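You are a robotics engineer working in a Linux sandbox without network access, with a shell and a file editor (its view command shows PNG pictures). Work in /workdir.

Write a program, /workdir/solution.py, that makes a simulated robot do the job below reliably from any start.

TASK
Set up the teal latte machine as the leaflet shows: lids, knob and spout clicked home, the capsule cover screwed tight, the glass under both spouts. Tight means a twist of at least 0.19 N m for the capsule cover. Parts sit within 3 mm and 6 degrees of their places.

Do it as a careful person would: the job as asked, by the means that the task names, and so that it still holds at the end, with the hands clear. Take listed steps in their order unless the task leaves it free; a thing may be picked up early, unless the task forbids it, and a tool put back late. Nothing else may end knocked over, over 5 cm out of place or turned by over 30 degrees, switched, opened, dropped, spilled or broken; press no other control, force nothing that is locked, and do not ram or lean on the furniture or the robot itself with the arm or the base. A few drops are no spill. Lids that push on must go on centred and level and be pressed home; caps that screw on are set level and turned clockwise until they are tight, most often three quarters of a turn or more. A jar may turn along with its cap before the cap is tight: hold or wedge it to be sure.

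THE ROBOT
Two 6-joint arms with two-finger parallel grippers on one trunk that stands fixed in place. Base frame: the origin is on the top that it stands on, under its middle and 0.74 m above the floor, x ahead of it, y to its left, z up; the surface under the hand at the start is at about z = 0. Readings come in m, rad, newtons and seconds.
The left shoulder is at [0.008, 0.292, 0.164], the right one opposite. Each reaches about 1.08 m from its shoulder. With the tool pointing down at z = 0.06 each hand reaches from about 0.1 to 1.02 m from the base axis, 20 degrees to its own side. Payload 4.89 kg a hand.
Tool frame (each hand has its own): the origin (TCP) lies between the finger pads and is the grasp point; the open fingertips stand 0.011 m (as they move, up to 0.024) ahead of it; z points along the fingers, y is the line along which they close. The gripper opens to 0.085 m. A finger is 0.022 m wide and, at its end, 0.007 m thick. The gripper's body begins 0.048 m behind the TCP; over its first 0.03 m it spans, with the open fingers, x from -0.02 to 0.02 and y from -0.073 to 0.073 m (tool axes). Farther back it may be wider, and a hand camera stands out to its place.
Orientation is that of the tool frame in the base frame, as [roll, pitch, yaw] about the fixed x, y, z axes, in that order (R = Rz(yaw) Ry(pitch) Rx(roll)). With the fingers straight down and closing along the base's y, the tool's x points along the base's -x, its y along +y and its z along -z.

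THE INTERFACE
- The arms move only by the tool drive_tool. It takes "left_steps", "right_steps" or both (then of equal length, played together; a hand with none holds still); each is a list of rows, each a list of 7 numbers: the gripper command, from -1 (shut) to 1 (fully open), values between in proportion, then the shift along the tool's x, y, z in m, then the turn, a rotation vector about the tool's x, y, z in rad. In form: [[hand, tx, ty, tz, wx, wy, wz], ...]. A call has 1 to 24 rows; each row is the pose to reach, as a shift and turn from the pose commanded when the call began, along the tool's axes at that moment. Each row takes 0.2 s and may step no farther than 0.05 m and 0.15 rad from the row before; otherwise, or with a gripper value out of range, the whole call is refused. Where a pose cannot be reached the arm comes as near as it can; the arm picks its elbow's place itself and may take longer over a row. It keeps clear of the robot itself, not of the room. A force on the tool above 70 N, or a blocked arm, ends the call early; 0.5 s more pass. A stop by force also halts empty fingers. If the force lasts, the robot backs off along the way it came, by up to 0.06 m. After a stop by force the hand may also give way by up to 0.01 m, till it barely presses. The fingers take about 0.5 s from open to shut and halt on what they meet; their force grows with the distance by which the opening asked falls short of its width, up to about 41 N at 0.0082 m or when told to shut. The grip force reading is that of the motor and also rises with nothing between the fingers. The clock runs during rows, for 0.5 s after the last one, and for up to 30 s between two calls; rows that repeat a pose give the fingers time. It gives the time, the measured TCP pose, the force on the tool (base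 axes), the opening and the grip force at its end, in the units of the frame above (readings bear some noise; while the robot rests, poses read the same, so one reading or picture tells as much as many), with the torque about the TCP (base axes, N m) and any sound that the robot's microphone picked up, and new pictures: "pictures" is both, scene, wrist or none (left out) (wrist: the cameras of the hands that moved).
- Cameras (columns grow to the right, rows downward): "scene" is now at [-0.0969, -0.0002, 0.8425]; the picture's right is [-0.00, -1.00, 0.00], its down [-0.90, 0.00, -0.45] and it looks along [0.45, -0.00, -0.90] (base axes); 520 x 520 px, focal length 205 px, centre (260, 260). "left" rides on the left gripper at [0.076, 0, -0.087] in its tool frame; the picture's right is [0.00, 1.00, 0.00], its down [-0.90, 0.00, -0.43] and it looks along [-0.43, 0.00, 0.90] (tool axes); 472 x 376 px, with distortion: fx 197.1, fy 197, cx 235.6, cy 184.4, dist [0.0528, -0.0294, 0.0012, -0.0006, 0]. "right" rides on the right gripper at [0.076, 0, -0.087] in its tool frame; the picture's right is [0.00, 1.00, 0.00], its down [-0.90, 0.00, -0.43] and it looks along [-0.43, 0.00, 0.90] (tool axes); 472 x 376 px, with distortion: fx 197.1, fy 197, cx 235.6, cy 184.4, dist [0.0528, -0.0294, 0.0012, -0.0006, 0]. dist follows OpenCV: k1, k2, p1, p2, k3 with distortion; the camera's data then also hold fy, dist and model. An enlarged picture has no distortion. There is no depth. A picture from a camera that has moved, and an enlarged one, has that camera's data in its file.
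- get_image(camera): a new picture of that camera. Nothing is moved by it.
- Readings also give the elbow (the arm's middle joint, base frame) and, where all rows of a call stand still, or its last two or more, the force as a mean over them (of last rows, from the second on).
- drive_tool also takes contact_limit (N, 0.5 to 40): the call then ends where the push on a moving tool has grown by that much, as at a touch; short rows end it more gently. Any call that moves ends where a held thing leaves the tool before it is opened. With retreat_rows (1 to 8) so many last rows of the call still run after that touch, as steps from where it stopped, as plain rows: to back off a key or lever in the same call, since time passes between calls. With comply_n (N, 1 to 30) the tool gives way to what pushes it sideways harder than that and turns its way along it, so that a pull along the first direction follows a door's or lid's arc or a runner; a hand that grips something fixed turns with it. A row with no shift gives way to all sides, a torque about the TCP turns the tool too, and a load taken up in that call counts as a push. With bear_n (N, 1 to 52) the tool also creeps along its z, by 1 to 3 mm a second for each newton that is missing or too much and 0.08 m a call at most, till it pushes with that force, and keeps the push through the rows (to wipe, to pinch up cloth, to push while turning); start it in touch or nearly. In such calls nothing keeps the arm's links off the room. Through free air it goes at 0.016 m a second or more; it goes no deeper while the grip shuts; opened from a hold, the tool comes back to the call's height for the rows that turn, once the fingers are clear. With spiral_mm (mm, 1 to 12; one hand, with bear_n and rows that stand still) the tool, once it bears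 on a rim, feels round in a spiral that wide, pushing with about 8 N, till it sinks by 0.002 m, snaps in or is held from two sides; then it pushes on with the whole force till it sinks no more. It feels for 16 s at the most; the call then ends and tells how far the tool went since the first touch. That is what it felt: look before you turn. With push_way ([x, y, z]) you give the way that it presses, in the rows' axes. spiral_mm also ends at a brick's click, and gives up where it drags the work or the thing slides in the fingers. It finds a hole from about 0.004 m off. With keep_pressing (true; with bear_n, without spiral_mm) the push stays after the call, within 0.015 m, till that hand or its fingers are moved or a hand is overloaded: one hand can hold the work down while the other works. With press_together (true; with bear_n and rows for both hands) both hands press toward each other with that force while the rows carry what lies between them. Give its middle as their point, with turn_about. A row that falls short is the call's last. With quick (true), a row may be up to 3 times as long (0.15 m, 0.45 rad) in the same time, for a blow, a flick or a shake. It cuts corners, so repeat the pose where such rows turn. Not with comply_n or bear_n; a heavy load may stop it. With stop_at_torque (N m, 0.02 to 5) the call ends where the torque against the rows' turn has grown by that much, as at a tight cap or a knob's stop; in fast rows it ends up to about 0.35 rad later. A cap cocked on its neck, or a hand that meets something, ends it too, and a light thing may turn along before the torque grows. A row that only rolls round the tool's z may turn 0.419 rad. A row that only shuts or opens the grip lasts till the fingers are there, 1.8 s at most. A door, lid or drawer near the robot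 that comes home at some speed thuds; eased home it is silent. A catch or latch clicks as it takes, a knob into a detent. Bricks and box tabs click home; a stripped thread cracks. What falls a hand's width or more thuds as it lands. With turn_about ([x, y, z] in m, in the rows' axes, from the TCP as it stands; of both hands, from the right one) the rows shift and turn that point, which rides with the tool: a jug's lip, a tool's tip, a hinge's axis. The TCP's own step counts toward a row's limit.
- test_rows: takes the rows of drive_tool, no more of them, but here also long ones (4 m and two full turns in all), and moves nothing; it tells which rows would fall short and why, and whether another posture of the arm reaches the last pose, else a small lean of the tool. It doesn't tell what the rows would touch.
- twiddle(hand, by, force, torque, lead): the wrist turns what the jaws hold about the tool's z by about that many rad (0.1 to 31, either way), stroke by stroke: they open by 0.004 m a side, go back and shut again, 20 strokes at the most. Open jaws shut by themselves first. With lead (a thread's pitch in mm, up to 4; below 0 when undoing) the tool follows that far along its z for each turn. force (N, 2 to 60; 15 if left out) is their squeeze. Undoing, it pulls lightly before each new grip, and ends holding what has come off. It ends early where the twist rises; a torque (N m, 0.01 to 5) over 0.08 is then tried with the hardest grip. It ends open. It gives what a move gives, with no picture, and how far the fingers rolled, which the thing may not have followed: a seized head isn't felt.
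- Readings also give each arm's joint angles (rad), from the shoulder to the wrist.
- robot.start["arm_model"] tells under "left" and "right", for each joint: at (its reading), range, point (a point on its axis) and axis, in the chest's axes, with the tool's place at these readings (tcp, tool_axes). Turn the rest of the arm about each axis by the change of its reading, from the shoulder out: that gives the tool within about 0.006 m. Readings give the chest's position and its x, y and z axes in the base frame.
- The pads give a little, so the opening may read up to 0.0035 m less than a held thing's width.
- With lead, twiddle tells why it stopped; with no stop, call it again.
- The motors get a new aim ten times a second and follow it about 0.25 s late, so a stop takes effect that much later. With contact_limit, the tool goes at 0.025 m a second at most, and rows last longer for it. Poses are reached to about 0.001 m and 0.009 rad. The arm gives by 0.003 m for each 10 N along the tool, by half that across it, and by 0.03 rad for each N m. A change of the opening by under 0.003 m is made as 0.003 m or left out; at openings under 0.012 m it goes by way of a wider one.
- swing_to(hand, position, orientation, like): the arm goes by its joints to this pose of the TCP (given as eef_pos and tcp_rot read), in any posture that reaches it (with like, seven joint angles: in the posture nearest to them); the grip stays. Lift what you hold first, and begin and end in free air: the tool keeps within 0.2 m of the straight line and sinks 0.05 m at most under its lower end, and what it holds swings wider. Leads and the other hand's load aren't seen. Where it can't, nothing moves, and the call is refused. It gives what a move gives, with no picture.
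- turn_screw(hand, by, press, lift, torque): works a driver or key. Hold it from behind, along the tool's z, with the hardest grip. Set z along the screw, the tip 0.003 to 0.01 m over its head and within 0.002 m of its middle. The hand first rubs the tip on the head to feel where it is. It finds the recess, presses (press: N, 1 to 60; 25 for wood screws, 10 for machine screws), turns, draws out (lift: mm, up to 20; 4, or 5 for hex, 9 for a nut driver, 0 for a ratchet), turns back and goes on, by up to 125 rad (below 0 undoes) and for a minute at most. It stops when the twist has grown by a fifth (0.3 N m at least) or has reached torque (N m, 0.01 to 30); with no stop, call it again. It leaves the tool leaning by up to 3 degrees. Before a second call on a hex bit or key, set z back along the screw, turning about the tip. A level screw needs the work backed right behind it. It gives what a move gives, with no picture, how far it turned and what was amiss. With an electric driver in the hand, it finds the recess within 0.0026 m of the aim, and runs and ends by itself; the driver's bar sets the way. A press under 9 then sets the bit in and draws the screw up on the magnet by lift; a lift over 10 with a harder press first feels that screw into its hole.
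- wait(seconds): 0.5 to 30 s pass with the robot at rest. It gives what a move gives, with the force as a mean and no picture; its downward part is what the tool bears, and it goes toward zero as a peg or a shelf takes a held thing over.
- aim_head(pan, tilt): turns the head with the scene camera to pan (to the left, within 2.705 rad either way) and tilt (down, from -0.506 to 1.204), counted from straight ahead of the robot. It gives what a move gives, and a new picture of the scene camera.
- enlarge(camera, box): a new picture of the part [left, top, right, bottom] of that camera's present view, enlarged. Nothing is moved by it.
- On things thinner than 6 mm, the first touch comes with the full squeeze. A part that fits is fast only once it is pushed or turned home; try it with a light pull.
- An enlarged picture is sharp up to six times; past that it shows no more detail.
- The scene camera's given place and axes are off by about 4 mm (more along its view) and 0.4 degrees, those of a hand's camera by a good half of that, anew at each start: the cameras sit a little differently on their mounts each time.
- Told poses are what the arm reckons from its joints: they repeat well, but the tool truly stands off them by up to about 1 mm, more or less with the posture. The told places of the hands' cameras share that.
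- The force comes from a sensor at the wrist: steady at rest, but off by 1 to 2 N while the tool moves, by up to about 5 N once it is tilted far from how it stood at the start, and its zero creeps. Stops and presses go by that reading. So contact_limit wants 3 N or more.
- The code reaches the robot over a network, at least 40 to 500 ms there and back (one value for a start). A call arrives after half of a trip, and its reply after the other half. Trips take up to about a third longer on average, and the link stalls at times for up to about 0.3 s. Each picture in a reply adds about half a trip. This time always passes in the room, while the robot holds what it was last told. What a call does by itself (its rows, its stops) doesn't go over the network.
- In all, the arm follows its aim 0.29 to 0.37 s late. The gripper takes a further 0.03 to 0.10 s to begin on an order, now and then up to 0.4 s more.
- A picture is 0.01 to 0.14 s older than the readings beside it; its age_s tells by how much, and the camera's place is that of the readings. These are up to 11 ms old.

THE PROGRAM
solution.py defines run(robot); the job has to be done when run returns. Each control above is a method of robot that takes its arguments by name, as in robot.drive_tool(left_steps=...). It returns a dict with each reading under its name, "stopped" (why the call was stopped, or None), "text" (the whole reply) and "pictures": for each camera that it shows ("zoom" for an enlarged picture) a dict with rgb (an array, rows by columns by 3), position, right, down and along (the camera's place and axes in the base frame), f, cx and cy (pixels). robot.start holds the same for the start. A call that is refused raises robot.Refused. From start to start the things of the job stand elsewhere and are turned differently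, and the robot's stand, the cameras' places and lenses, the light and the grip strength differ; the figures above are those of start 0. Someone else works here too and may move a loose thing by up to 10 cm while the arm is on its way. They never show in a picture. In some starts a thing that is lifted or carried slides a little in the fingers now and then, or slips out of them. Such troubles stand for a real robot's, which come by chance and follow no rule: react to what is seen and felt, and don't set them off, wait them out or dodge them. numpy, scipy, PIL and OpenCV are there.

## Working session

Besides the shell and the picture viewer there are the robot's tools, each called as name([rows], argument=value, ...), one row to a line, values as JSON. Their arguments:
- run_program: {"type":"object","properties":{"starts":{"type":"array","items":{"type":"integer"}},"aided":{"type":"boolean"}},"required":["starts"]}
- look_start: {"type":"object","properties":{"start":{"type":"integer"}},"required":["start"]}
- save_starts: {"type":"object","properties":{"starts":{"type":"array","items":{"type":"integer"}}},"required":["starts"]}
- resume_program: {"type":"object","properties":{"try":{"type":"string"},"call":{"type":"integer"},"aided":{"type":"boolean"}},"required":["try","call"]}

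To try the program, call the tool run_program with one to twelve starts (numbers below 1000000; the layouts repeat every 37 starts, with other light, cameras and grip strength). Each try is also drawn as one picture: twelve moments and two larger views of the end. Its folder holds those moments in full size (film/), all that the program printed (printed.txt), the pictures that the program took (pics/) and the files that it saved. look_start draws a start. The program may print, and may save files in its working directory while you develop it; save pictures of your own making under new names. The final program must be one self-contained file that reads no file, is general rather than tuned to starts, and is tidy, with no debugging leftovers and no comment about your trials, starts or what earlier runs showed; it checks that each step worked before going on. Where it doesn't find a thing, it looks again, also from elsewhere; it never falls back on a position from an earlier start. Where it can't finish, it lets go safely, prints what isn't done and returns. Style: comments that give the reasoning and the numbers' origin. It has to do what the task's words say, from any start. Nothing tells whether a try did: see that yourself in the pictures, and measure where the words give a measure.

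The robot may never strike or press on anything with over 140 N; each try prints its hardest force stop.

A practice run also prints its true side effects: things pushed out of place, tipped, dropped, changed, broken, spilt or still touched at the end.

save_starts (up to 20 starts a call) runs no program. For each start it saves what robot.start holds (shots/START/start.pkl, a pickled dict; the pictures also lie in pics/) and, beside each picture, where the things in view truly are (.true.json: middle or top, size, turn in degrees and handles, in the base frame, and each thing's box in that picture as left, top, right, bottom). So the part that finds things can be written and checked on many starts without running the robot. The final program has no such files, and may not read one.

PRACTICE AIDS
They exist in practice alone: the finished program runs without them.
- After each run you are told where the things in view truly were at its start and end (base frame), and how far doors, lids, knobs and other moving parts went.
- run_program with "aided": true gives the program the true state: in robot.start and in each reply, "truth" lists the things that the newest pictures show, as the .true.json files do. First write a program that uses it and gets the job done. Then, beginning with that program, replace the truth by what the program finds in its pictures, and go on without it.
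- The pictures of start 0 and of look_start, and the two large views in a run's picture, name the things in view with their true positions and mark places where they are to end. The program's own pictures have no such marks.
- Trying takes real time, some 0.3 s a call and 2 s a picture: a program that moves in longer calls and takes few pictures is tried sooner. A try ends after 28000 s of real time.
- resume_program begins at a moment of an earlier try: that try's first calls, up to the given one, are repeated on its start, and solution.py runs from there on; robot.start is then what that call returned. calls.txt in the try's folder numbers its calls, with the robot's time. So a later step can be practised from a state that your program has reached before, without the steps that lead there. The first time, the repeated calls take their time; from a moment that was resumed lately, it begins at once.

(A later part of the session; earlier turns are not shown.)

```bash
cd /workdir && cat src/f_arm.py src/g_cell.py
```

```text
# ------------------------------------------------------------------- arms

class Arm:
    """The kinematics of one arm, elbow up, with the lengths of robot.start['arm_model'].

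    The left arm is the mirror image of the right one, so both are worked out as a right arm.
    """
    UPPER, FORE, SHOULDER, ASIDE, WRIST, TOOL = .425, .392, .164, .134, .1, .2421
    # The joints' ranges less a reserve, and off the stretched elbow and the flat wrist, where small steps
    # of the tool ask for large ones of the joints. A tighter elbow would fold the wrist onto the shoulder.
    LOW = np.array([-2.9, -1.6, .3, -1.05, .4, -2.97])
    HIGH = np.array([2.9, 1.9, 2.74, 4.65, 2.74, 2.97])
    # Radii of the balls of links(): column, shoulder, upper arm, elbow, forearm, wrist.
    RADII = np.repeat([.078, .066, .058, .066, .048, .05], [3, 3, 6, 4, 6, 8])
    # Towards things, each long link counts as thick all along as the housings at its ends.
    BULK = np.maximum(RADII, np.repeat([0, .086, 0, .082, 0, .076, 0], [4, 1, 1, 6, 3, 8, 7]))

    def __init__(self, base):
        self.mirror = np.array([1., -np.sign(base[1]), 1.])
        self.base = np.array([base[0], -abs(base[1]), self.SHOULDER])
        # The balls are rough, so the links keep this much more away from things.
        self.margin = 3 * MM

    @staticmethod
    def _plane(pan):
        return np.c_[np.cos(pan), np.sin(pan), 0 * pan], np.c_[-np.sin(pan), np.cos(pan), 0 * pan]

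    def solve(self, poses):
        """Joint angles for each of these tool poses; NaN where there are none."""
        poses = np.reshape(poses, (-1, 4, 4))
        x, z, tcp = (poses[:, :3, k] * self.mirror for k in (0, 2, 3))
        wrist = tcp - self.TOOL * z - self.base
        with np.errstate(invalid='ignore'):
            pan = np.arctan2(wrist[:, 1], wrist[:, 0]) - np.arcsin(self.ASIDE / np.hypot(*wrist[:, :2].T))
            ahead, side = self._plane(pan)
            link = unit(np.cross(z, side))
            end = wrist - self.WRIST * link
            far, high = (end * ahead).sum(1), end[:, 2]
            elbow = np.arccos((far ** 2 + high ** 2 - self.UPPER ** 2 - self.FORE ** 2) / (2 * self.UPPER * self.FORE))
            lift = np.arctan2(far, high) - np.arctan2(self.FORE * np.sin(elbow), self.UPPER + self.FORE * np.cos(elbow))
            pitch = lift + elbow + math.pi / 2 - np.arctan2((link * ahead).sum(1), link[:, 2])
            roll = np.arctan2((x * np.cross(link, z)).sum(1), -(x * link).sum(1))
            joints = np.c_[pan, lift, elbow, wrap(pitch - 1.8) + 1.8, np.arccos((z * side).sum(1)), roll]
        joints[~((joints > self.LOW) & (joints < self.HIGH)).all(1)] = np.nan
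        return joints

    def links(self, joints):
        """The tool poses, and the middles of the balls that fill the links, for these joints."""
        pan, lift, elbow, pitch, swing, roll = np.reshape(joints, (-1, 6)).T
        ahead, side = self._plane(pan)

        def leaning(angle):
            return np.sin(angle)[:, None] * ahead + np.cos(angle)[:, None] * UP

        upper, fore = self.UPPER * leaning(lift), self.FORE * leaning(lift + elbow)
        link = leaning(lift + elbow + math.pi / 2 - pitch)
        z = np.cos(swing)[:, None] * side + np.sin(swing)[:, None] * np.cross(side, link)
        x = np.sin(roll)[:, None] * np.cross(link, z) - np.cos(roll)[:, None] * link
        end = upper + fore + self.ASIDE * side
        wrist = end + self.WRIST * link
        balls = ([0 * side + UP * d for d in (-.13, -.06, .01)] + [side * d for d in (.07, .138, .158)]
                 + [upper * k / 7 + .138 * side for k in range(1, 7)] + [upper + side * d for d in (.158, .11, .06, .01)]
                 + [upper + fore * k / 7 + .007 * side for k in range(1, 7)]
                 + [end - side * d for d in (.127, .09, .05)] + [end + link * d for d in (-.02, .04)]
                 + [wrist + z * d for d in (-.02, .02, .05)])
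        poses = np.tile(np.eye(4), (len(pan), 1, 1))
        x, z = x * self.mirror, z * self.mirror
        poses[:, :3] = np.dstack([x, np.cross(z, x), z, (self.base + wrist) * self.mirror + self.TOOL * z])
        return poses, (self.base + np.stack(balls, 1)) * self.mirror


def carried(poses, points):
    """These points of the tool frame, for each of the poses."""
    return points[:, :3] @ poses[:, :3, :3].transpose(0, 2, 1) + poses[:, None, :3, 3]


def block_gaps(points, frame, size):
    """Distance from each point to a block with rounded upright corners; negative inside."""
    local = np.abs((points - frame[:3, 3]) @ frame[:3, :3]) - size[:3]
    x, y, z = local[..., 0] + size[3], local[..., 1] + size[3], local[..., 2]
    side = np.hypot(np.maximum(x, 0), np.maximum(y, 0)) + np.minimum(np.maximum(x, y), 0) - size[3]
    return np.hypot(np.maximum(side, 0), np.maximum(z, 0)) + np.minimum(np.maximum(side, z), 0)


def blocks_of(places):
    return [(pose @ frame, size) for thing, pose in places.items() for frame, size in thing.shape.blocks]


def clearance(points, places):
    """Distance from each point to the nearest of these things."""
    return np.min([np.ones(points.shape[:-1])] + [block_gaps(points, *block) for block in blocks_of(places)], axis=0)


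def ball_gaps(middles, radii, others, other_radii):
    """The least gap between two sets of balls, for each row."""
    squares = ((middles ** 2).sum(-1)[..., None] + (others ** 2).sum(-1)[..., None, :]
               - 2 * middles @ np.swapaxes(others, -1, -2))
    return (np.sqrt(np.maximum(squares, 0)) - radii[:, None] - other_radii).min((-1, -2))


def small_steps(postures):
    return np.vstack([np.linspace(a, b, 2 + int(np.abs(b - a).max() / .025)) for a, b in zip(postures, postures[1:])])


class Space:
    """The room that one arm has, among the things at their places and beside the other arm."""
    FAR = .05

    def __init__(self, arm, places, other, other_joints):
        """With other_joints None, the other arm counts only with its fixed column."""
        self.arm = arm
        self.blocks = blocks_of(places)
        poses, links = other.links(np.zeros(6) if other_joints is None else other_joints)
        body = hand_balls(.085)[1]
        count = 3 if other_joints is None else None
        self.other = np.vstack([links[0], carried(poses, body)[0], poses[0, :3, 3]])[:count]
        # The robot itself refuses to come close to its other arm.
        self.other_radii = np.r_[other.RADII, body[:, 3], .055][:count] + .02
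        # The shoulder sweeps low round the column. No way leads past a tall thing that stands there.
        swings = np.arange(-100, 101) * .025
        shoulders = arm.links(np.outer(arm.joints[0] + swings, (1, 0, 0, 0, 0, 0)))[1][:, 3:6]
        gaps = (clearance(shoulders, places) - arm.BULK[3:6]).min(1)
        blocked = swings[gaps < min(6 * MM, gaps[100] - MM)]
        self.pans = arm.joints[0] + np.r_[blocked[blocked < 0].max(initial=-9), blocked[blocked > 0].min(initial=9)]

    def gaps(self, joints, width, load=None, landing=False):
        """The least free distance (FAR at the most, -1 out of reach) in each posture.

        load is (part, its pose in the tool). In landing, the fingers may come down close to
        what lies under them.
        """
        joints = np.reshape(joints, (-1, 6))
        gaps = np.full(len(joints), -1.)
        valid = np.isfinite(joints).all(1) & (joints[:, 0] > self.pans[0]) & (joints[:, 0] < self.pans[1])
        if not valid.any():
            return gaps
        poses, links = self.arm.links(joints[valid])
        fingers, body = hand_balls(round(width, 3))
        if load:
            hull = apply(load[1], load[0].shape.hull)
            fingers = np.vstack([fingers, np.c_[hull, np.full(len(hull), 2 * MM)]])
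        groups = [(links[:, 6:], self.arm.BULK[6:] + self.arm.margin, False),
                  (carried(poses, body), body[:, 3], False), (carried(poses, fingers), fingers[:, 3], landing)]
        least = np.minimum(self.FAR, ball_gaps(links[:, 6:], self.arm.RADII[6:] + 4 * MM, self.other, self.other_radii))
        for middles, radii, lands in groups:
            centre, lowest = middles.mean(1), (middles[..., 2] - radii).min(1)
            extent = (np.linalg.norm(middles - centre[:, None], axis=2) + radii).max(1)
            for frame, size in self.blocks:
                rows = block_gaps(centre, frame, size) - extent < least
                if lands:
                    rows &= lowest < frame[2, 3] + np.abs(frame[2, :3]) @ size[:3] - MM
                if rows.any():
                    least[rows] = np.minimum(least[rows], (block_gaps(middles[rows], frame, size) - radii).min(1))
        for middles, radii, _ in groups[1:]:
            least = np.minimum(least, ball_gaps(middles, radii, self.other, self.other_radii))
            least = np.minimum(least, ball_gaps(middles, radii, links[:, :20], self.arm.RADII[:20] + .01))
        folded = ball_gaps(links[:, 22:], self.arm.RADII[22:], links[:, :12], self.arm.RADII[:12] + .022)
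        gaps[valid] = np.minimum(least, folded)
        return gaps

    def line_gaps(self, lines, width):
        """The least gap along each of these chains of tool poses, which lead to a part or away from it."""
        joints = self.arm.solve(lines).reshape(len(lines), -1, 6)
        # A jump of a joint means that the wrist would have to unwind on the way.
        joints[~(np.abs(np.diff(joints, axis=1)).max((1, 2), initial=0) < 1)] = np.nan
        return self.gaps(joints, width, landing=True).reshape(len(lines), -1).min(1)

    def route(self, start, goal, width, load=None, floor=0., patience=200):
        """Joint angles, in small steps, of a free way between two postures; or None.

        The lowest way straight over the things, and over the floor, comes first: a load that
        slips then falls least far.
        """
        ends = np.array([start, goal])
        tight = self.gaps(ends, width, load) - 1.5 * MM
        if not np.isfinite(ends).all() or tight[1] < -1.5 * MM:
            return None
        poses = self.arm.links(ends)[0]

        def free(postures):
            """Away from its ends a way keeps 20 mm clear of everything."""
            away = np.linalg.norm(self.arm.links(postures)[0][:, None, :3, 3] - poses[:, :3, 3], axis=2)
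            needed = np.minimum(.02, (tight + .1 * np.maximum(away - .03, 0)).min(1))
            return self.gaps(postures, width, load) >= needed

        def climb(end, height):
            """The postures up from one end; a tilted hand may first draw back from under something."""
            pose = poses[end]
            rise = max(0, height - pose[2, 3]) * UP
            back = -.05 * unit(pose[:3, 2] * (1, 1, 0)) + min(.02, rise[2]) * UP
            for first in (rise / 4, back):
                way = np.vstack([ends[end], self.arm.solve([shift(*first + (rise - first[2] * UP) * k / 3) @ pose
                                                            for k in range(4)])])
                if np.isfinite(way).all() and free(small_steps(way)).all():
                    return way
            return ends[end:end + 1]

        for height in np.arange(max(floor, poses[:, 2, 3].min()), .56, .04):
            way = small_steps([*climb(0, height), *climb(1, height)[::-1]])
            if free(way[::4]).all() and free(way).all():
                return way
        return self.roam([list(climb(end, .3)) for end in (0, 1)], free, patience)

    def roam(self, stems, free, patience):
        """Grow a tree of free ways from each stem, towards chance postures, till the two meet."""
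        trees = [[stem[:k + 1] for k in range(len(stem))] for stem in stems]

        def grow(tree, target):
            way = min(tree, key=lambda way: norm((way[-1] - target) * (1, 1, 1, .5, .5, .2)))
            steps = small_steps([way[-1], target])
            count = int(np.argmin(np.r_[free(steps), False]))
            if count == len(steps) or count > 4:
                tree.append(way + [steps[-1 if count == len(steps) else count - 3]])
            return count == len(steps)

        for attempt in range(patience):
            stray = CHANCE.normal(0, (.4, .35, .45, .25, .25, .6))
            # The wrist makes up for shoulder and elbow, so that the hand stays about as level as it is.
            stray[3] += stray[1] + stray[2]
            target = stems[0][-1] + (stems[1][-1] - stems[0][-1]) * CHANCE.uniform() + stray
            first, second = trees[::1 if attempt % 2 else -1]
            grow(first, np.clip(target, self.arm.LOW + .1, self.arm.HIGH - .1))
            if grow(second, first[-1][-1]):
                way, kept = trees[0][-1] + trees[1][-1][::-1], [0]
                while kept[-1] < len(way) - 1:
                    kept.append(next(k for k in range(len(way) - 1, kept[-1], -1)
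                                     if k == kept[-1] + 1 or free(small_steps([way[kept[-1]], way[k]])).all()))
                return small_steps([way[k] for k in kept])
        return None


# -------------------------------------------------------------- the robot

class Trouble(Exception):
    """A step has not worked; the text tells what was seen or felt."""


class Hand(Arm):
    """An arm with its latest readings, its camera, and what it holds: (part, its pose in the tool)."""

    def __init__(self, side, start):
        super().__init__(start['arm_model'][side]['point'][0])
        self.side = side
        self.opening = .085
        self.load = None
        self.read(start)
        self.camera = Camera(start['pictures'][side], self.pose)

    def read(self, reply):
        self.pose = shift(*reply[self.side + '_eef_pos'])
        self.pose[:3, :3] = Rotation.from_euler('xyz', reply[self.side + '_tcp_rot']).as_matrix()
        self.joints = np.delete(reply[self.side + '_joint angles'], 2)
        self.width = float(np.clip(reply[self.side + '_gripper_width'], 0, .085))
        self.force = np.array(reply[self.side + '_contact_force'], float)

    @property
    def load_pose(self):
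        return self.pose @ self.load[1]

    @property
    def pads_yaw(self):
        """The heading of the pads' faces, across the line along which they close."""
        return math.atan2(-self.pose[0, 1], self.pose[1, 1])

    def carrying_to(self, pose):
        """The tool pose that brings the load to this pose."""
        return pose @ inv(self.load[1])


class Camera:
    """A camera's lens and whole picture, and how it rides on its carrier: as told, and the correction to that."""

    def __init__(self, picture, carrier):
        self.whole = {key: picture[key] for key in ('rgb', 'f', 'cx', 'cy')}
        told = shift(*picture['position'])
        told[:3, :3] = Rotation.from_matrix(np.transpose([picture[k] for k in ('right', 'down', 'along')])).as_matrix()
        self.on_carrier = inv(carrier) @ told
        self.mount = np.zeros(6)


def eased(length):
    """Stops from 0 to 1 along a way that is this many full steps long, slower at both ends.

    The last stop comes twice: the arm lags by a third of a second, and readings are wanted at rest.
    """
    speeds = [min(1., .35 * (k + 1)) for k in range(int(length / 2) + 3)]
    count = next(n for n in range(1, len(speeds) + 1) if 2 * sum(speeds[:n]) >= length)
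    steps = np.array(speeds[:count] + speeds[count - 1::-1] + [0])
    return np.cumsum(steps) / steps.sum()


class Cell:
    """The robot, and where the things are thought to be."""

    def __init__(self, robot):
        self.robot = robot
        self.hands = [Hand('left', robot.start), Hand('right', robot.start)]
        self.scene = Camera(robot.start['pictures']['scene'], np.eye(4))
        self.places = {BENCH: np.eye(4), MAST: np.eye(4)}
        self.seated = []
        # The parts that have fallen at some time, and so may lie in any attitude.
        self.dropped = set()
        # (thing, pose) for where a missing thing may be: still to be looked at, and looked at in vain.
        self.hunches, self.tried = [], []
        # Where to search first. The arms' feet hide most from the scene camera.
        self.trail = [hand.base * hand.mirror for hand in self.hands]
        # Whether the part in work has clicked home or has been screwed tight.
        self.fast = False
        # After one hard stop, every move is made slowly and ends at a touch.
        self.wary = False

    def call(self, control, **arguments):
        try:
            reply = getattr(self.robot, control)(**arguments)
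        except self.robot.Refused as refusal:
            raise Trouble(f'{control} was refused: {refusal}') from refusal
        for hand in self.hands:
            if hand.side + '_eef_pos' in reply:
                hand.read(reply)
        self.fast |= 'snap' in reply['text']
        self.wary |= 'passed its limit' in str(reply['stopped'])
        for hand in self.hands:
            stop = str(hand.side + '_steps' in arguments and reply['stopped'])
            hand.margin += .012 * ('on something' in stop)
            # Shut on a load, the fingers stand some 8 mm wider than they are asked to.
            if hand.load and ('left the tool' in stop or hand.width < hand.opening + MM):
                part, pose, hand.load = hand.load[0], hand.load_pose, None
                # It has fallen into its seat, if it was over that, or else onto the bench.
                seat = self.places[part.host] @ part.seat if part.host in self.places else np.eye(4)
                over = norm(seat[:2, 3] - pose[:2, 3]) < .03
                self.dropped.add(part)
                self.lose(part, standing(*pose[:2, 3], yaw_of(pose), over * seat[2, 3]))
                raise Trouble(f'the {part.name} has slipped out of the fingers')
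        return reply

    def other(self, hand):
        return self.hands[hand is self.hands[0]]

    def missing(self):
        held = [hand.load[0] for hand in self.hands if hand.load]
        return [thing for thing in (MACHINE, BLOCK, *PARTS) if thing not in (*self.places, *self.seated, *held)]

    def attitudes(self, things):
        """(thing, rest, span of headings) for each way in which these things may stand or lie.

        Much looks nearly the same turned by half, so each half turn counts as a way of its own.
        """
        return [(thing, rest, (start, min(start + math.pi, last))) for thing in things
                for rest, (first, last) in thing.rests + thing.falls * (thing in self.dropped)
                for start in np.arange(first, max(last, first + DEG), math.pi)]

    def lose(self, thing, pose):
        """Give up a thing's place, with those of the parts on it, and search from this pose on."""
        stuck = [part for part in IN_BLOCK if part not in self.seated]
        for lost in (thing, *{MACHINE: self.seated, BLOCK: stuck}.get(thing, ())):
            self.places.pop(lost, None)
        self.hunches.append((thing, pose))
        self.trail = [pose[:3, 3]]

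    def open_hunches(self):
        """The hunches that are still worth a look; the block's holes count among them."""
        holes = [(part, self.places[BLOCK] @ hole) for part, hole in IN_BLOCK.items()
                 if BLOCK in self.places and part not in self.dropped]
        return [(thing, pose) for thing, pose in holes + self.hunches
                if thing in self.missing() and vacant(thing, pose, self.places)
                and not any(other is thing and alike(thing, pose, there) for other, there in self.tried)]

    def with_seated(self, places):
        """Add to these places those of the parts that sit on the machine."""
        for part in self.seated:
            if part.host in places:
                places.setdefault(part, places[part.host] @ part.seat)
        return places

    def space(self, hand, beside=True):
        """The hand's room among all that is known or suspected, with the other arm beside it or not."""
        places = self.with_seated({**dict(self.open_hunches()[::-1]), **self.places})
        return Space(hand, places, self.other(hand), self.other(hand).joints if beside else None)

    def drive(self, hand, poses, **options):
        """Play these tool poses as rows. Gives the last reply, at the first stop at the latest."""
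        origin = hand.pose
        for first in range(0, len(poses), 24):
            steps = [inv(origin) @ pose for pose in poses[first:first + 24]]
            rows = [[hand.opening / .0425 - 1, *map(float, step[:3, 3]), *map(float, rotvec(step))] for step in steps]
            reply = self.call('drive_tool', **{hand.side + '_steps': rows}, **options)
            if reply['stopped']:
                break
            origin = origin @ steps[-1]
        return reply

    def line(self, hand, goal, step=.02, **options):
        """Go straight to the goal, by at most this step (m) a row."""
        way = inv(hand.pose) @ goal
        length = max(norm(way[:3, 3]) / step, norm(rotvec(way)) / .1)
        return self.drive(hand, [between(hand.pose, goal, share) for share in eased(length)], **options)

    def go(self, hand, goal, step=.02, **options):
        """Go straight to the goal, where nothing should be in the way."""
        self.arrive(hand, goal, self.line(hand, goal, step, **(self.guard() | options)))

    def guard(self):
        """15 N is well above what the wrist's sensor is off by in a tilted, moving hand."""
        return dict(contact_limit=15) if self.wary else {}

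    def arrive(self, hand, goal, reply):
        if reply['stopped']:
            raise Trouble(f'the {hand.side} hand was {reply["stopped"].split(";")[0]}')
        if norm(hand.pose[:3, 3] - goal[:3, 3]) > .01:
            raise Trouble(f'the {hand.side} hand fell short of its goal')

    def settle(self, hand, goal, point=(0, 0, 0), within=.2 * MM):
        """Work off what the joints' play leaves between the goal and this point of the tool."""
        for _ in range(4):
            if norm((apply(goal, point) - apply(hand.pose, point))[:2]) < within:
                break
            self.go(hand, goal)

    def jaws(self, hand, opening):
        hand.opening = float(np.clip(opening, 0, .085))
        self.drive(hand, [hand.pose] * 2)

    def route(self, hand, joints, patience=200):
        """While a thing's place isn't known, the hand keeps above the tallest."""
        return self.space(hand).route(hand.joints, joints, hand.width, hand.load, .25 * bool(self.missing()), patience)

    def gets_to(self, hand, postures):
        """Go to the first of these postures to which there is a free way, and tell whether there was one."""
        for joints in postures:
            if np.abs(joints - hand.joints).max() < .01:
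                return True
            if (way := self.route(hand, joints)) is not None:
                self.follow(hand, way, self.guard())
                return True
        return False

    def travel(self, hand, goal, feeling=0.):
        """Go to this tool pose by a way that is clear of everything. The planner has found one before, by chance.

        Within the distance 'feeling' of the goal the hand goes slowly and stops at a touch.
        """
        way = self.route(hand, hand.solve(goal)[0], 1000)
        if way is None:
            raise Trouble(f'no free way for the {hand.side} hand')
        points = hand.links(way)[0][:, :3, 3]
        near = np.argmax(np.linalg.norm(points - points[-1], axis=1) < feeling) if feeling else len(way)
        for stretch, guard in ((way[:near + 1], self.guard()), (way[near:], dict(contact_limit=8))):
            if len(stretch) > 1:
                self.follow(hand, stretch, guard)

    def follow(self, hand, way, guard):
        poses = hand.links(way)[0]
        # Rows may step 0.05 m and 0.15 rad; a load is carried more gently.
        lengths = [max(norm(b[:3, 3] - a[:3, 3]) / (.03 if hand.load else .04), norm(rotvec(inv(a) @ b)) / .125)
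                   for a, b in zip(poses, poses[1:])]
        along = np.r_[0, np.cumsum(lengths)]
        stops = eased(along[-1]) * along[-1]
        rows = hand.links(np.transpose([np.interp(stops, along, q) for q in way.T]))[0]
        self.arrive(hand, poses[-1], self.drive(hand, rows, **guard))

    def outlook(self, hand, joints=None, picture=None):
        """What this hand's camera (None: the scene camera) has in sight, as the arm stands or with these joints.

        Without a picture it serves to work out what would show.
        """
        camera, carrier, shapes, balls = hand.camera if hand else self.scene, np.eye(4), [], []
        for each in self.hands:
            supposed = each is hand and joints is not None
            poses, links = each.links(joints if supposed else each.joints)
            pose = poses[0] if supposed else each.pose
            carrier = pose if each is hand else carrier
            balls.append(np.c_[links[0], each.RADII])
            shapes.append((hand_shape(round(each.width, 3)), pose))
            if each.load:
                shapes.append((each.load[0].shape, pose @ each.load[1]))
        return View(picture or camera.whole, carrier @ camera.on_carrier, camera.mount,
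                    self.places, shapes, np.vstack(balls))

    def look(self, hand, points, margin=.012):
        """A picture by this hand's camera (None: the scene camera), enlarged to these points and a margin (m)."""
        view = self.outlook(hand)
        in_camera = apply(inv(view.pose), points)
        pixels, pad = view.pixels(in_camera), margin * view.f / max(in_camera[:, 2].min(), .05)
        low, high = np.clip(pixels.min(0) - pad, 0, view.size), np.clip(pixels.max(0) + pad, 0, view.size)
        # Enlarging by more than six shows no more detail.
        span = view.size * np.clip(((high - low) / view.size).max(), 1 / 6, 1)
        corner = np.clip((low + high - span) / 2, 0, view.size - span)
        box = [int(round(edge)) for edge in (*corner, *(corner + span))]
        reply = self.call('enlarge', camera=hand.side if hand else 'scene', box=box)
        return self.outlook(hand, picture=reply['pictures']['zoom'])
```

```bash
cd /workdir && cat src/h_plan.py src/i_look.py
```

```text
# --------------------------------------------------------------- planning

# rest: the idle arm's joints. tool: the pose, in the part's frame, of the grip as it is turned for taking.
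# spot: where on the bench the part goes (None: into its seat), spin: how it is turned there.
Plan = namedtuple('Plan', 'cost part hand rest grip tool spot spin')

# Room between each finger and a part, on the way to it and from it.
PLAY = 6 * MM
# The tray is let into its bay this far out, so that the fingers stay in front of the machine.
TRAY_OUT = 26 * MM
# An idle arm holds its hand high: (pan in degrees towards the middle, lift, elbow).
RESTS = np.array([(pan * DEG, lift, elbow, lift + elbow, math.pi / 2, 0) for pan, lift, elbow in
                  ((0, -.25, 1.7), (0, -.7, 1.95), (-25, -.25, 1.7), (-25, -.7, 1.95), (20, -.15, 1.55), (25, -.7, 1.95),
                   (0, -.15, 1.35), (0, -1.05, 2.05), (25, -1.05, 2.05), (50, -1.05, 2.05), (20, .15, .9),
                   (45, -.1, 1.), (45, .25, .75), (45, -.4, 1.1), (60, -.05, .75), (60, .3, .5), (75, 0, .6))])


def opened(width):
    return min(.085, width + 2 * PLAY)


def chain(corners, count):
    """Poses along the straight lines between these."""
    return [corners[0]] + [between(a, b, k / count) for a, b in zip(corners, corners[1:]) for k in range(1, count + 1)]


def hover(part, pose, tool):
    """The tool above its grip on a part, with the fingertips 35 mm higher than the part."""
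    tool = pose @ tool
    return raised(tool, part.shape.heights(pose)[1] + .035 - apply(tool, (0, 0, fingertip(.085)))[2])


def backed(tool):
    """The tool drawn back so far that its fingers are clear of what they held."""
    return tool @ shift(z=-.05)


class Planner(Cell):
    """Works out which hand takes a part, how, and what has to make way first."""

    def __init__(self, robot):
        super().__init__(robot)
        self.failures = Counter()

    def loose(self, places):
        return {part: places[part] for part in PARTS if part in places and part not in self.seated + list(IN_BLOCK)}

    def seat_of(self, part, host=None):
        """Where the hand lets go of a part, by its host's place or by this pose of the host."""
        seat = (self.places[part.host] if host is None else host) @ part.seat
        return seat @ shift(y=-TRAY_OUT) if part is TRAY else seat

    def way_in(self, part, goal):
        """A part's poses on its way to a goal: where it is looked at, just before it enters, and there."""
        def off(front, height):
            return shift(*self.places.get(MACHINE, goal)[:3, :3] @ (0, -front, height)) @ goal

        if on_bench(part, goal):
            return [raised(goal, .04), raised(goal, 4 * MM), goal]
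        if part is GLASS:
            # It slides in from the front, sinking as it goes: the milk spout passes only 5 mm over its rim.
            return [off(.08, 4.5 * MM), off(0, 2 * MM), goal]
        # The hand is too tall to lift the grid straight over the tray, under the machine's head.
        return [off(.02 * (part is GRID), part.depth + .035), off(0, part.depth + 3 * MM), goal]

    def tray_push(self, hand, places):
        """The shut fingers' poses above the tray's front, before it, and where it is home; or None."""
        machine, fingers = self.places[MACHINE], hand_balls(0)[0]
        ways = []
        for lean, spin in itertools.product((12, 22), (0, 45, -45, 90, -90)):
            tool = tool_at((3 * MM, 0, .018), 90 * DEG, lean * DEG, 0) @ turn(z=spin * DEG)
            middles = apply(tool, fingers[:, :3])
            foremost = (middles[:, 1] + fingers[:, 3])[middles[:, 2] < .032].max()
            ways.append([machine @ shift(0, -.082 - foremost - front, height) @ tool
                         for front, height in ((TRAY_OUT + 6 * MM, .05), (TRAY_OUT + 6 * MM, 0), (0, 0))])
        space = Space(hand, without(places, TRAY), self.other(hand), None)
        gaps = space.line_gaps([chain(way, 3) for way in ways], 0)
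        return ways[gaps.argmax()] if gaps.max() > 3 * MM else None

    def fingertip_press(self, hand, part):
        """The shut fingers' poses above a part's top and on it; or None."""
        top, ways = apply(self.places[part], (0, 0, part.height)), []
        for tilt, yaw in itertools.product((0, 12, -12, 25, -25), range(0, 360, 30)):
            # A tilted hand presses with the lower corner of its pads, 11 mm off their middle.
            tool = tool_at(top, yaw * DEG, tilt * DEG, 0) @ shift(x=-11 * MM * np.sign(tilt))
            ways.append([raised(tool, .03), tool])
        gaps = Space(hand, without(self.places, part), self.other(hand), self.other(hand).joints).line_gaps(ways, 0)
        costs = np.arange(len(ways)) // 12 + .2 * np.abs(hand.solve([way[0] for way in ways]) - hand.joints).sum(1)
        costs = np.where(gaps > 3 * MM, costs + .01 / np.maximum(gaps, 1e-4), np.inf)
        return ways[costs.argmin()] if np.isfinite(costs.min()) else None

    def rests(self, hand):
        """The postures in which this arm may idle, its present one first."""
        rests = RESTS[self.space(hand, beside=False).gaps(RESTS, .085, hand.load) > .012]
        return sorted(rests, key=lambda rest: np.abs(rest - hand.joints).max() > .05) or [hand.joints]

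    def options(self, part, pose, grips, places, line):
        """For each hand and each grip that has room along line(tool): the cost, the part's turn, and the line.

        'pose' is where the part is when it is taken or let go.
        """
        spaces = {hand: Space(hand, without(places, part), self.other(hand), None) for hand in self.hands}
        out = {}
        for grip in grips:
            # The fingers come from above, unless to set the spout upright. They close level on a part that lies.
            flattest = .1 if part is SPOUT and not fallen(pose) else -.3
            rises = [(pose @ spin @ grip.tool)[2] for spin in part.turns]
            spins = [spin for spin, rise in zip(part.turns, rises)
                     if rise[2] < flattest and (abs(rise[1]) < .1 or not fallen(pose))]
            lines = [line(spin @ grip.tool) for spin in spins]
            for hand in self.hands if lines else ():
                gaps = spaces[hand].line_gaps(lines, opened(grip.width))
                pan, _, elbow, _, _, roll = hand.solve([poses[-1] for poses in lines]).T
                strain = .15 * np.abs(roll) + 3 * np.maximum(np.abs(elbow - 1.7) - .7, 0) + 1.5 * np.maximum(pan - .8, 0)
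                costs = np.where(gaps > 2.5 * MM, .02 / np.maximum(gaps, 1e-4) + strain, np.inf)
                best = costs.argmin()
                if np.isfinite(costs[best]):
                    out[hand, grip] = costs[best], spins[best], lines[best]
        return out

    def takes(self, part, places):
        pose = places[part]
        return self.options(part, pose, part.fallen_grips if fallen(pose) else part.grips, places,
                            lambda tool: chain([hover(part, pose, tool), pose @ tool], 3))

    def puts(self, part, goal, places, takes):
        """The options for bringing a part to a goal, among these pairs of a hand and a grip."""
        way = chain(self.way_in(part, goal), 3)
        hulls = np.array([apply(pose, part.shape.hull) for pose in way])
        if clearance(hulls, self.loose(without(places, part))).min() < 4 * MM:
            return {}
        if not on_bench(part, goal):
            # The cover is turned about the tool's axis, and a push across that axis bends the wrist.
            steepest = 0 if part is COVER else 15 if part.catch and part not in IN_BLOCK else 90
            hands = [hand for hand in self.hands if part is not TRAY or self.tray_push(hand, places)]
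            takes = [(hand, grip) for hand, grip in takes if hand in hands and grip.tilt <= steepest]
        out = self.options(part, goal, dict.fromkeys(grip for _, grip in takes), places,
                           lambda tool: [pose @ tool for pose in way] + [backed(goal @ tool)])
        return {pair: out[pair] for pair in takes if pair in out}

    def plan(self, part, spot=None, taken=None):
        """The best way to bring a part to this spot, or else to its seat; or None.

        It is taken from its place, unless it has been taken by an earlier plan.
        """
        goal = self.seat_of(part) if spot is None else spot
        takes = ({(taken.hand, taken.grip): (0, taken.tool @ inv(taken.grip.tool), [taken.hand.pose])} if taken
                 else self.takes(part, self.places))
        plans, beside = [], {}
        for (hand, grip), put in self.puts(part, goal, self.places, takes).items():
            if hand not in beside:
                beside[hand] = [(rest, Space(hand, {}, self.other(hand), rest)) for rest in self.rests(self.other(hand))]
            take = takes[hand, grip]
            cost = take[0] + put[0] + grip.cost + self.failures[hand, grip] ** 2 + self.failures[hand, part]
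            joints = hand.solve(take[2] + put[2])
            clear = ((order, rest) for order, (rest, space) in enumerate(beside[hand])
                     if space.gaps(joints, .085).min() > 5 * MM)
            plans += [Plan(cost + .3 * order, part, hand, rest, grip, take[1] @ grip.tool, spot, put[1] @ inv(take[1]))
                      for order, rest in itertools.islice(clear, 2)]
        for plan in sorted(plans, key=lambda plan: plan.cost)[:8]:
            hand = plan.hand
            above, entry = hand.solve([takes[hand, plan.grip][2][0], self.way_in(part, goal @ plan.spin)[0] @ plan.tool])
            there, back = (Space(hand, places, self.other(hand), plan.rest)
                           for places in (self.places, without(self.places, part)))
            if ((taken or there.route(hand.joints, above, .085) is not None)
                    and back.route(above, entry, plan.grip.width, (part, inv(plan.tool))) is not None):
                return plan
        return None

    def spots(self, part, here, rest):
        """Poses in which a part may wait on the bench in this rest, the roomiest and those nearest to 'here' first."""
        if part in IN_BLOCK and not fallen(rest):
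            # It can't stand, but in a hole: in the block, or loosely in its seat, with the spout's arm to the front.
            for yaw in range(0, 360, 45) if BLOCK in self.places else ():
                yield self.places[BLOCK] @ shift(*IN_BLOCK[part][:3, 3]) @ turn(z=yaw * DEG)
            for yaw in range(20, 141, 20) if part is SPOUT and part.host in self.seated else ():
                yield raised(self.seat_of(part), part.catch) @ turn(z=yaw * DEG)
            return
        radius = np.hypot(*apply(rest, part.shape.hull)[:, :2].T).max()
        points = np.array([(x, y, .01) for x in np.arange(.1, .53, .02) for y in np.arange(-.44, .47, .02)])
        room = clearance(points, without(self.places, part, BENCH)) - radius
        for hand in self.hands:
            # The shoulder sweeps 0.22 m round the arm's foot.
            room = np.minimum(room, np.hypot(*(points - hand.base * hand.mirror)[:, :2].T) - .2 - radius / 2)
        # The lane in front of the bay stays free for the tray, the grid and the glass.
        machine = self.places.get(MACHINE, np.eye(4))
        u, v = apply(inv(machine), points)[:, :2].T
        room = np.minimum(room, np.maximum(np.abs(u) - .06, -v - .17) - radius)
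        away = np.hypot(*(points - here[:3, 3])[:, :2].T)
        merit = np.minimum(room, .07) - .04 * away
        yaws = (0, 90, 45, -45, 180, -90, 135, -135)[:8 if fallen(rest) else 4 if len(part.turns) < 3 else 1]
        for _ in range(5):
            best = points[merit.argmax()]
            if room[merit.argmax()] < .015:
                return
            for yaw in yaws:
                yield standing(*best[:2], yaw_of(machine) + yaw * DEG) @ rest
            merit[np.hypot(*(points - best)[:, :2].T) < .07] = -1

    def aside(self, part, helps, rest=np.eye(4)):
        """A plan that sets a loose part down on a free spot where it helps; or None."""
        takes = self.takes(part, self.places)
        for spot in self.spots(part, self.places[part], rest) if takes else ():
            if self.puts(part, spot, self.places, takes) and helps({**self.places, part: spot}):
                if plan := self.plan(part, spot):
                    return plan
        return None

    def parking(self, hand):
        """A pose on the bench at which this hand can set down what it holds; or None."""
        part, held = hand.load[0], (hand, Grip(inv(hand.load[1]), hand.width, 0, 0))
        for rest in [np.eye(4)] + [rest for rest, _ in part.falls]:
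            for spot in self.spots(part, hand.load_pose, rest):
                for _, spin, _ in self.puts(part, spot, self.places, [held]).values():
                    if self.route(hand, hand.solve(hand.carrying_to(self.way_in(part, spot @ spin)[0]))[0]) is not None:
                        return spot @ spin
        return None

    def reaches(self, part, goal, places):
        """Whether one grip serves both to take a part and to bring it to a goal."""
        return bool(self.puts(part, goal, places, self.takes(part, places)))

    def righting(self, part, twice=True):
        """A plan that turns a fallen part towards its feet, or else lays it where that can be done; or None."""
        def onward(places):
            supposed = copy.copy(self)
            supposed.places = places
            return supposed.plan(part) or supposed.righting(part, False)

        lean = lean_of(self.places[part])
        for rest in sorted([np.eye(4)] + [rest for rest, _ in part.falls], key=lean_of):
            if lean_of(rest) < lean - .1:
                plan = self.aside(part, bool, rest)
            else:
                plan = twice and lean_of(rest) < lean + .1 and self.aside(part, onward, rest)
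            if plan:
                return plan
        return None

    def detour(self, part):
        """A plan for a move to a free spot that brings this part nearer to its seat; or None.

        The part itself may wait there, turned for a better grip, or what stands in its way.
        """
        goal = self.seat_of(part)

        def direct(places):
            return self.reaches(part, goal, places)

        def by_a_spot(places):
            return bool(self.takes(part, places)
                        and self.puts(part, goal, places, list(itertools.product(self.hands, part.grips))))

        if fallen(self.places[part]):
            plan = self.righting(part)
        else:
            plan = part not in IN_BLOCK and by_a_spot(self.places) and self.aside(part, direct)
        if plan:
            return plan
        # What is in the way shows when the loose parts are put back, the farthest first, on a bare bench.
        loose = self.loose(without(self.places, part))
        places, blocking = without(self.places, *loose), []
        works = direct if direct(places) else by_a_spot
        ends = np.array([self.places[part][:2, 3], goal[:2, 3]])
        nearest = sorted(loose, key=lambda other: np.hypot(*(ends - loose[other][:2, 3]).T).min())
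        for other in nearest[::-1] if works(places) else ():
            if works({**places, other: loose[other]}):
                places[other] = loose[other]
            else:
                blocking.insert(0, other)
        # If those are hemmed in themselves, their neighbours go first.
        for other in blocking + [other for other in nearest[:4] if blocking and other not in blocking]:
            plan = self.aside(other, lambda after: works({**places, other: after[other]}))
            if plan:
                return plan
        return None


# -------------------------------------------------------------- surveying

# A square of the bench, to be searched in one picture, and the places of such squares.
PATCH = Thing('patch', Shape().mark(110, 110, 0, 10).mark(55, 55, 0, 10))
PATCHES = [shift(x, y) for x in (.1, .3, .5) for y in (-.42, -.22, -.02, .18, .36, .54)]
# From this merit on, a guess is worth a close look.
HUNCH = .33


class Surveyor(Planner):
    """Finds the things: the scene camera gives hunches, which a hand's camera confirms."""

    def __init__(self, robot):
        super().__init__(robot)
        self.ready = False
        self.unfound = set()

    def idle(self, hand, rests):
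        """Bring an arm into one of these rests; if need be, the other arm makes way first."""
        other = self.other(hand)
        for aside in [other.joints, *self.rests(other)[:5]]:
            if self.gets_to(other, [aside]) and self.gets_to(hand, rests):
                return
        raise Trouble(f'no free way for the {hand.side} hand')

    def retire(self, *hands):
        for hand in hands:
            self.idle(hand, self.rests(hand)[:6])

    # --- looking

    def middle_view(self):
        """The scene camera's view of the middle of the bench, up to the leaflet's height."""
        return self.look(None, [(x, y, z) for x, z in ((.2, 0), (.72, .38)) for y in (-.3, .32)], 0)

    def tiles(self):
        """The scene camera's view of the whole bench, in six pictures that overlap."""
        return [self.look(None, [(x + a, y + b, 0) for a in (-.17, .17) for b in (-.19, .19)], 0)
                for x in (.15, .45) for y in (-.34, .02, .38)]

    def glance(self, thing, pose, hands, margin):
        """A picture of a thing by the first of these cameras that has it in sight as it stands; or None."""
        for hand in hands:
            view = self.outlook(hand)
            sight = view.pose[:3, 3] - pose[:3, 3]
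            # At six times, a hand's camera has 1.8 pixels to the millimetre at 0.65 m.
            near = hand is None or norm(sight) < min(.65, 1.5 * sight[2])
            if near and visible(view, thing.shape, pose) > (.6 if thing is MACHINE else .9):
                return self.look(hand, apply(pose, thing.shape.hull), margin)
        return None

    def eye_at(self, hand, point, distance, heading, slant):
        """The tool pose from which the hand's camera looks at this point, this far off the vertical.

        The point is put 15 degrees above the picture's middle, where the fingers don't hide it.
        """
        sight = unit(hand.camera.on_carrier[:3, :3] @ (0, -math.tan(15 * DEG), 1))
        tool = turn(z=heading) @ turn(y=math.pi - slant + math.asin(-sight[0]))
        return shift(*point) @ tool @ shift(*-(hand.camera.on_carrier[:3, 3] + distance * sight))

    def go_and_see(self, hand, thing, pose, margin, headings=np.arange(8) * 45 * DEG, distance=.38):
        """A picture of a thing from the place that shows most of it for the least way; or None."""
        self.retire(self.other(hand))
        points = apply(pose, thing.shape.hull)
        # Seen from 24 degrees off the vertical, both the top and the sides of a thing show well.
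        slants, headings = np.transpose(list(itertools.product(np.array([24, 12, 36]) * DEG, headings)))
        joints = hand.solve([self.eye_at(hand, (points.min(0) + points.max(0)) / 2, distance, heading, slant)
                             for slant, heading in zip(slants, headings)])
        free = self.space(hand).gaps(joints, hand.width, hand.load) > .025
        ways = np.abs(joints - hand.joints) @ (1, 1, 1, .5, .5, .3) + 4 * np.abs(slants - 24 * DEG)
        merits = {k: visible(self.outlook(hand, joints[k]), thing.shape, pose) - .02 * ways[k]
                  for k in np.flatnonzero(free)}
        best = [joints[k] for k in sorted(merits, key=merits.get, reverse=True)[:3] if merits[k] > .2]
        return self.look(hand, points, margin) if self.gets_to(hand, best) else None

    def close_look(self, thing, pose, margin):
        """A picture of a thing by a hand's camera, a free and near one if it can be; or None."""
        hands = sorted(self.hands, key=lambda hand: (bool(hand.load), norm(hand.base * hand.mirror - pose[:3, 3])))
        return (self.glance(thing, pose, hands, margin)
                or next(filter(None, (self.go_and_see(hand, thing, pose, margin) for hand in hands)), None))

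    # --- the cameras' mounts

    def calibrate(self, hand):
        """Find how the hand's camera really sits, from views of the machine from three sides."""
        machine = self.places[MACHINE]
        headings = yaw_of(machine) + (90 - hand.mirror[1] * np.array([0, -80, 80])) * DEG
        views = list(filter(None, (self.go_and_see(hand, MACHINE, machine, .02, heading + np.array([0, -.3, .3]), .33)
                                   for heading in headings)))
        terms = [(view, MACHINE.shape, lambda x, view=view: inv(view.told @ nudge(x[6:])) @ machine @ nudge(x[:6]))
                 for view in views]
        spread = np.r_[(10, 10, .3, .03, .03, 1) * MM_DEG, (3.5, 3.5, 3.5, .25, .25, .25) * MM_DEG]
        # By the scene camera the machine may be 20 mm off, as far as from one of its edges to the next.
        starts = [np.zeros(6)] + [x for view in views for x in hunt(view, MACHINE.shape, machine, spread[:6], machine)[:2]]
        x, met = max((fit(terms, spread, (7, 5, 3, 2, 1.2, .8, .8), np.r_[start, np.zeros(6)]) for start in starts),
                     key=lambda result: result[1])
        if len(views) < 2 or met < SEEN:
            raise Trouble(f'the {hand.side} camera does not show the machine where it was found')
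        hand.camera.mount[:] = x[6:]
        self.places[MACHINE] = machine @ nudge(x[:6])

    def get_bearings(self):
        """Find the machine and the leaflet, and by the machine how the three cameras sit."""
        for thing in (MACHINE, LEAFLET, ROOM):
            self.places.pop(thing, None)
        views = [self.middle_view()]
        for hand in (*self.hands, None):
            for worth, thing, pose in candidates(self.attitudes([MACHINE, LEAFLET]), views):
                if worth > FOUND and vacant(thing, pose, self.places):
                    self.places.setdefault(thing, pose)
            if MACHINE in self.places and LEAFLET in self.places:
                break
            if hand is None:
                raise Trouble('the machine and its leaflet are not both in sight')
            self.retire(hand)
            views = [self.middle_view(), self.look(hand, [(.2, -.5, 0), (.2, .5, 0), (.7, 0, .4)], 0)]
        self.places[ROOM] = self.places[LEAFLET]
        # The hunches keep the shoulders off the tall things while the hands go round the machine.
        self.hunches = []
        self.suspect(self.tiles())
        guessed = self.places[MACHINE]
        for hand in self.hands:
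            self.calibrate(hand)
        self.retire(*self.hands)
        view, machine = self.middle_view(), self.places[MACHINE]
        # The scene camera's error shifts all things about alike.
        error = shift(*machine[:3, 3] - guessed[:3, 3])
        self.hunches = [(thing, error @ pose) for thing, pose in self.hunches]
        start = np.r_[(inv(view.told) @ error @ view.pose)[:3, 3], view.mount[3:]]
        mount, met = fit([(view, MACHINE.shape, lambda x: inv(view.told @ nudge(x)) @ machine)],
                         (4, 4, 6, .4, .4, .4) * MM_DEG, (5, 5, 3, 2, 1.2, 1), start)
        if met < SEEN:
            raise Trouble('the scene camera does not show the machine where the hands saw it')
        self.scene.mount[:] = mount
        self.places[ROOM] = self.places[LEAFLET] = refit(
            view, LEAFLET.shape, error @ self.places[LEAFLET], (6, 6, .5, .05, .05, .5) * MM_DEG, (10, 7, 5, 3, 2))[0]
        self.ready = True

    # --- keeping track

    def suspect(self, views):
        self.hunches += [(thing, pose) for worth, thing, pose in candidates(self.attitudes(self.missing()), views)
                         if worth > HUNCH]

    def review(self):
        """Someone else works here too: see that what stands loose, and is in sight, has stayed where it was."""
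        for thing, pose in without(self.places, BENCH, MAST, LEAFLET, ROOM).items():
            view = on_bench(thing, pose) and self.glance(thing, pose, [*self.hands, None], .015)
            if view:
                found, met, _ = judge([view], thing, pose)
                if met < .4 or norm(found[:3, 3] - pose[:3, 3]) > 5 * MM:
                    self.lose(thing, pose)

    def follow_hunches(self):
        """Take a close look at each hunch, and keep what that shows."""
        while hunches := self.open_hunches():
            thing, pose = hunches[0]
            view = self.close_look(thing, pose, .04)
            self.tried.append((thing, pose))
            if not view:
                continue
            view.places = without(self.with_seated({**self.places, thing: pose}), thing)
            worth, thing, found = identify(view, self.attitudes(self.missing()), (thing, pose))
            # Far from the picture's middle, only a very good fit is taken without a second look.
            aside = norm((middle_of(thing, found) - middle_of(*hunches[0]))[:2, 3]) > .015
            if worth > (.7 if aside else FOUND):
                self.places[thing] = found
                self.with_seated(self.places)
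            elif aside and worth > HUNCH:
                self.hunches.insert(0, (thing, found))

    def survey(self, part):
        """Know where everything is. What has been searched for in vain is searched for again when its turn comes."""
        if self.ready:
            self.review()
        else:
            self.get_bearings()
        self.follow_hunches()
        sought = set(self.missing()) - self.unfound | {MACHINE, part}
        for patch in [None] + sorted(PATCHES, key=lambda patch: min(norm(patch[:3, 3] - point) for point in self.trail)):
            if not sought & set(self.missing()):
                break
            if patch is None:
                self.retire(*[hand for hand in self.hands if not hand.load])
            self.suspect([self.middle_view(), *self.tiles()] if patch is None
                         else list(filter(None, [self.close_look(PATCH, patch, .03)])))
            self.follow_hunches()
        self.hunches, self.tried, self.unfound = [], [], set(self.missing())
        for thing in {MACHINE, part} & self.unfound:
            # Next time it is also looked for lying down.
            self.dropped.add(thing)
            self.failures[thing] += 1
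            raise Trouble(f'the {thing.name} is nowhere to be seen')
```

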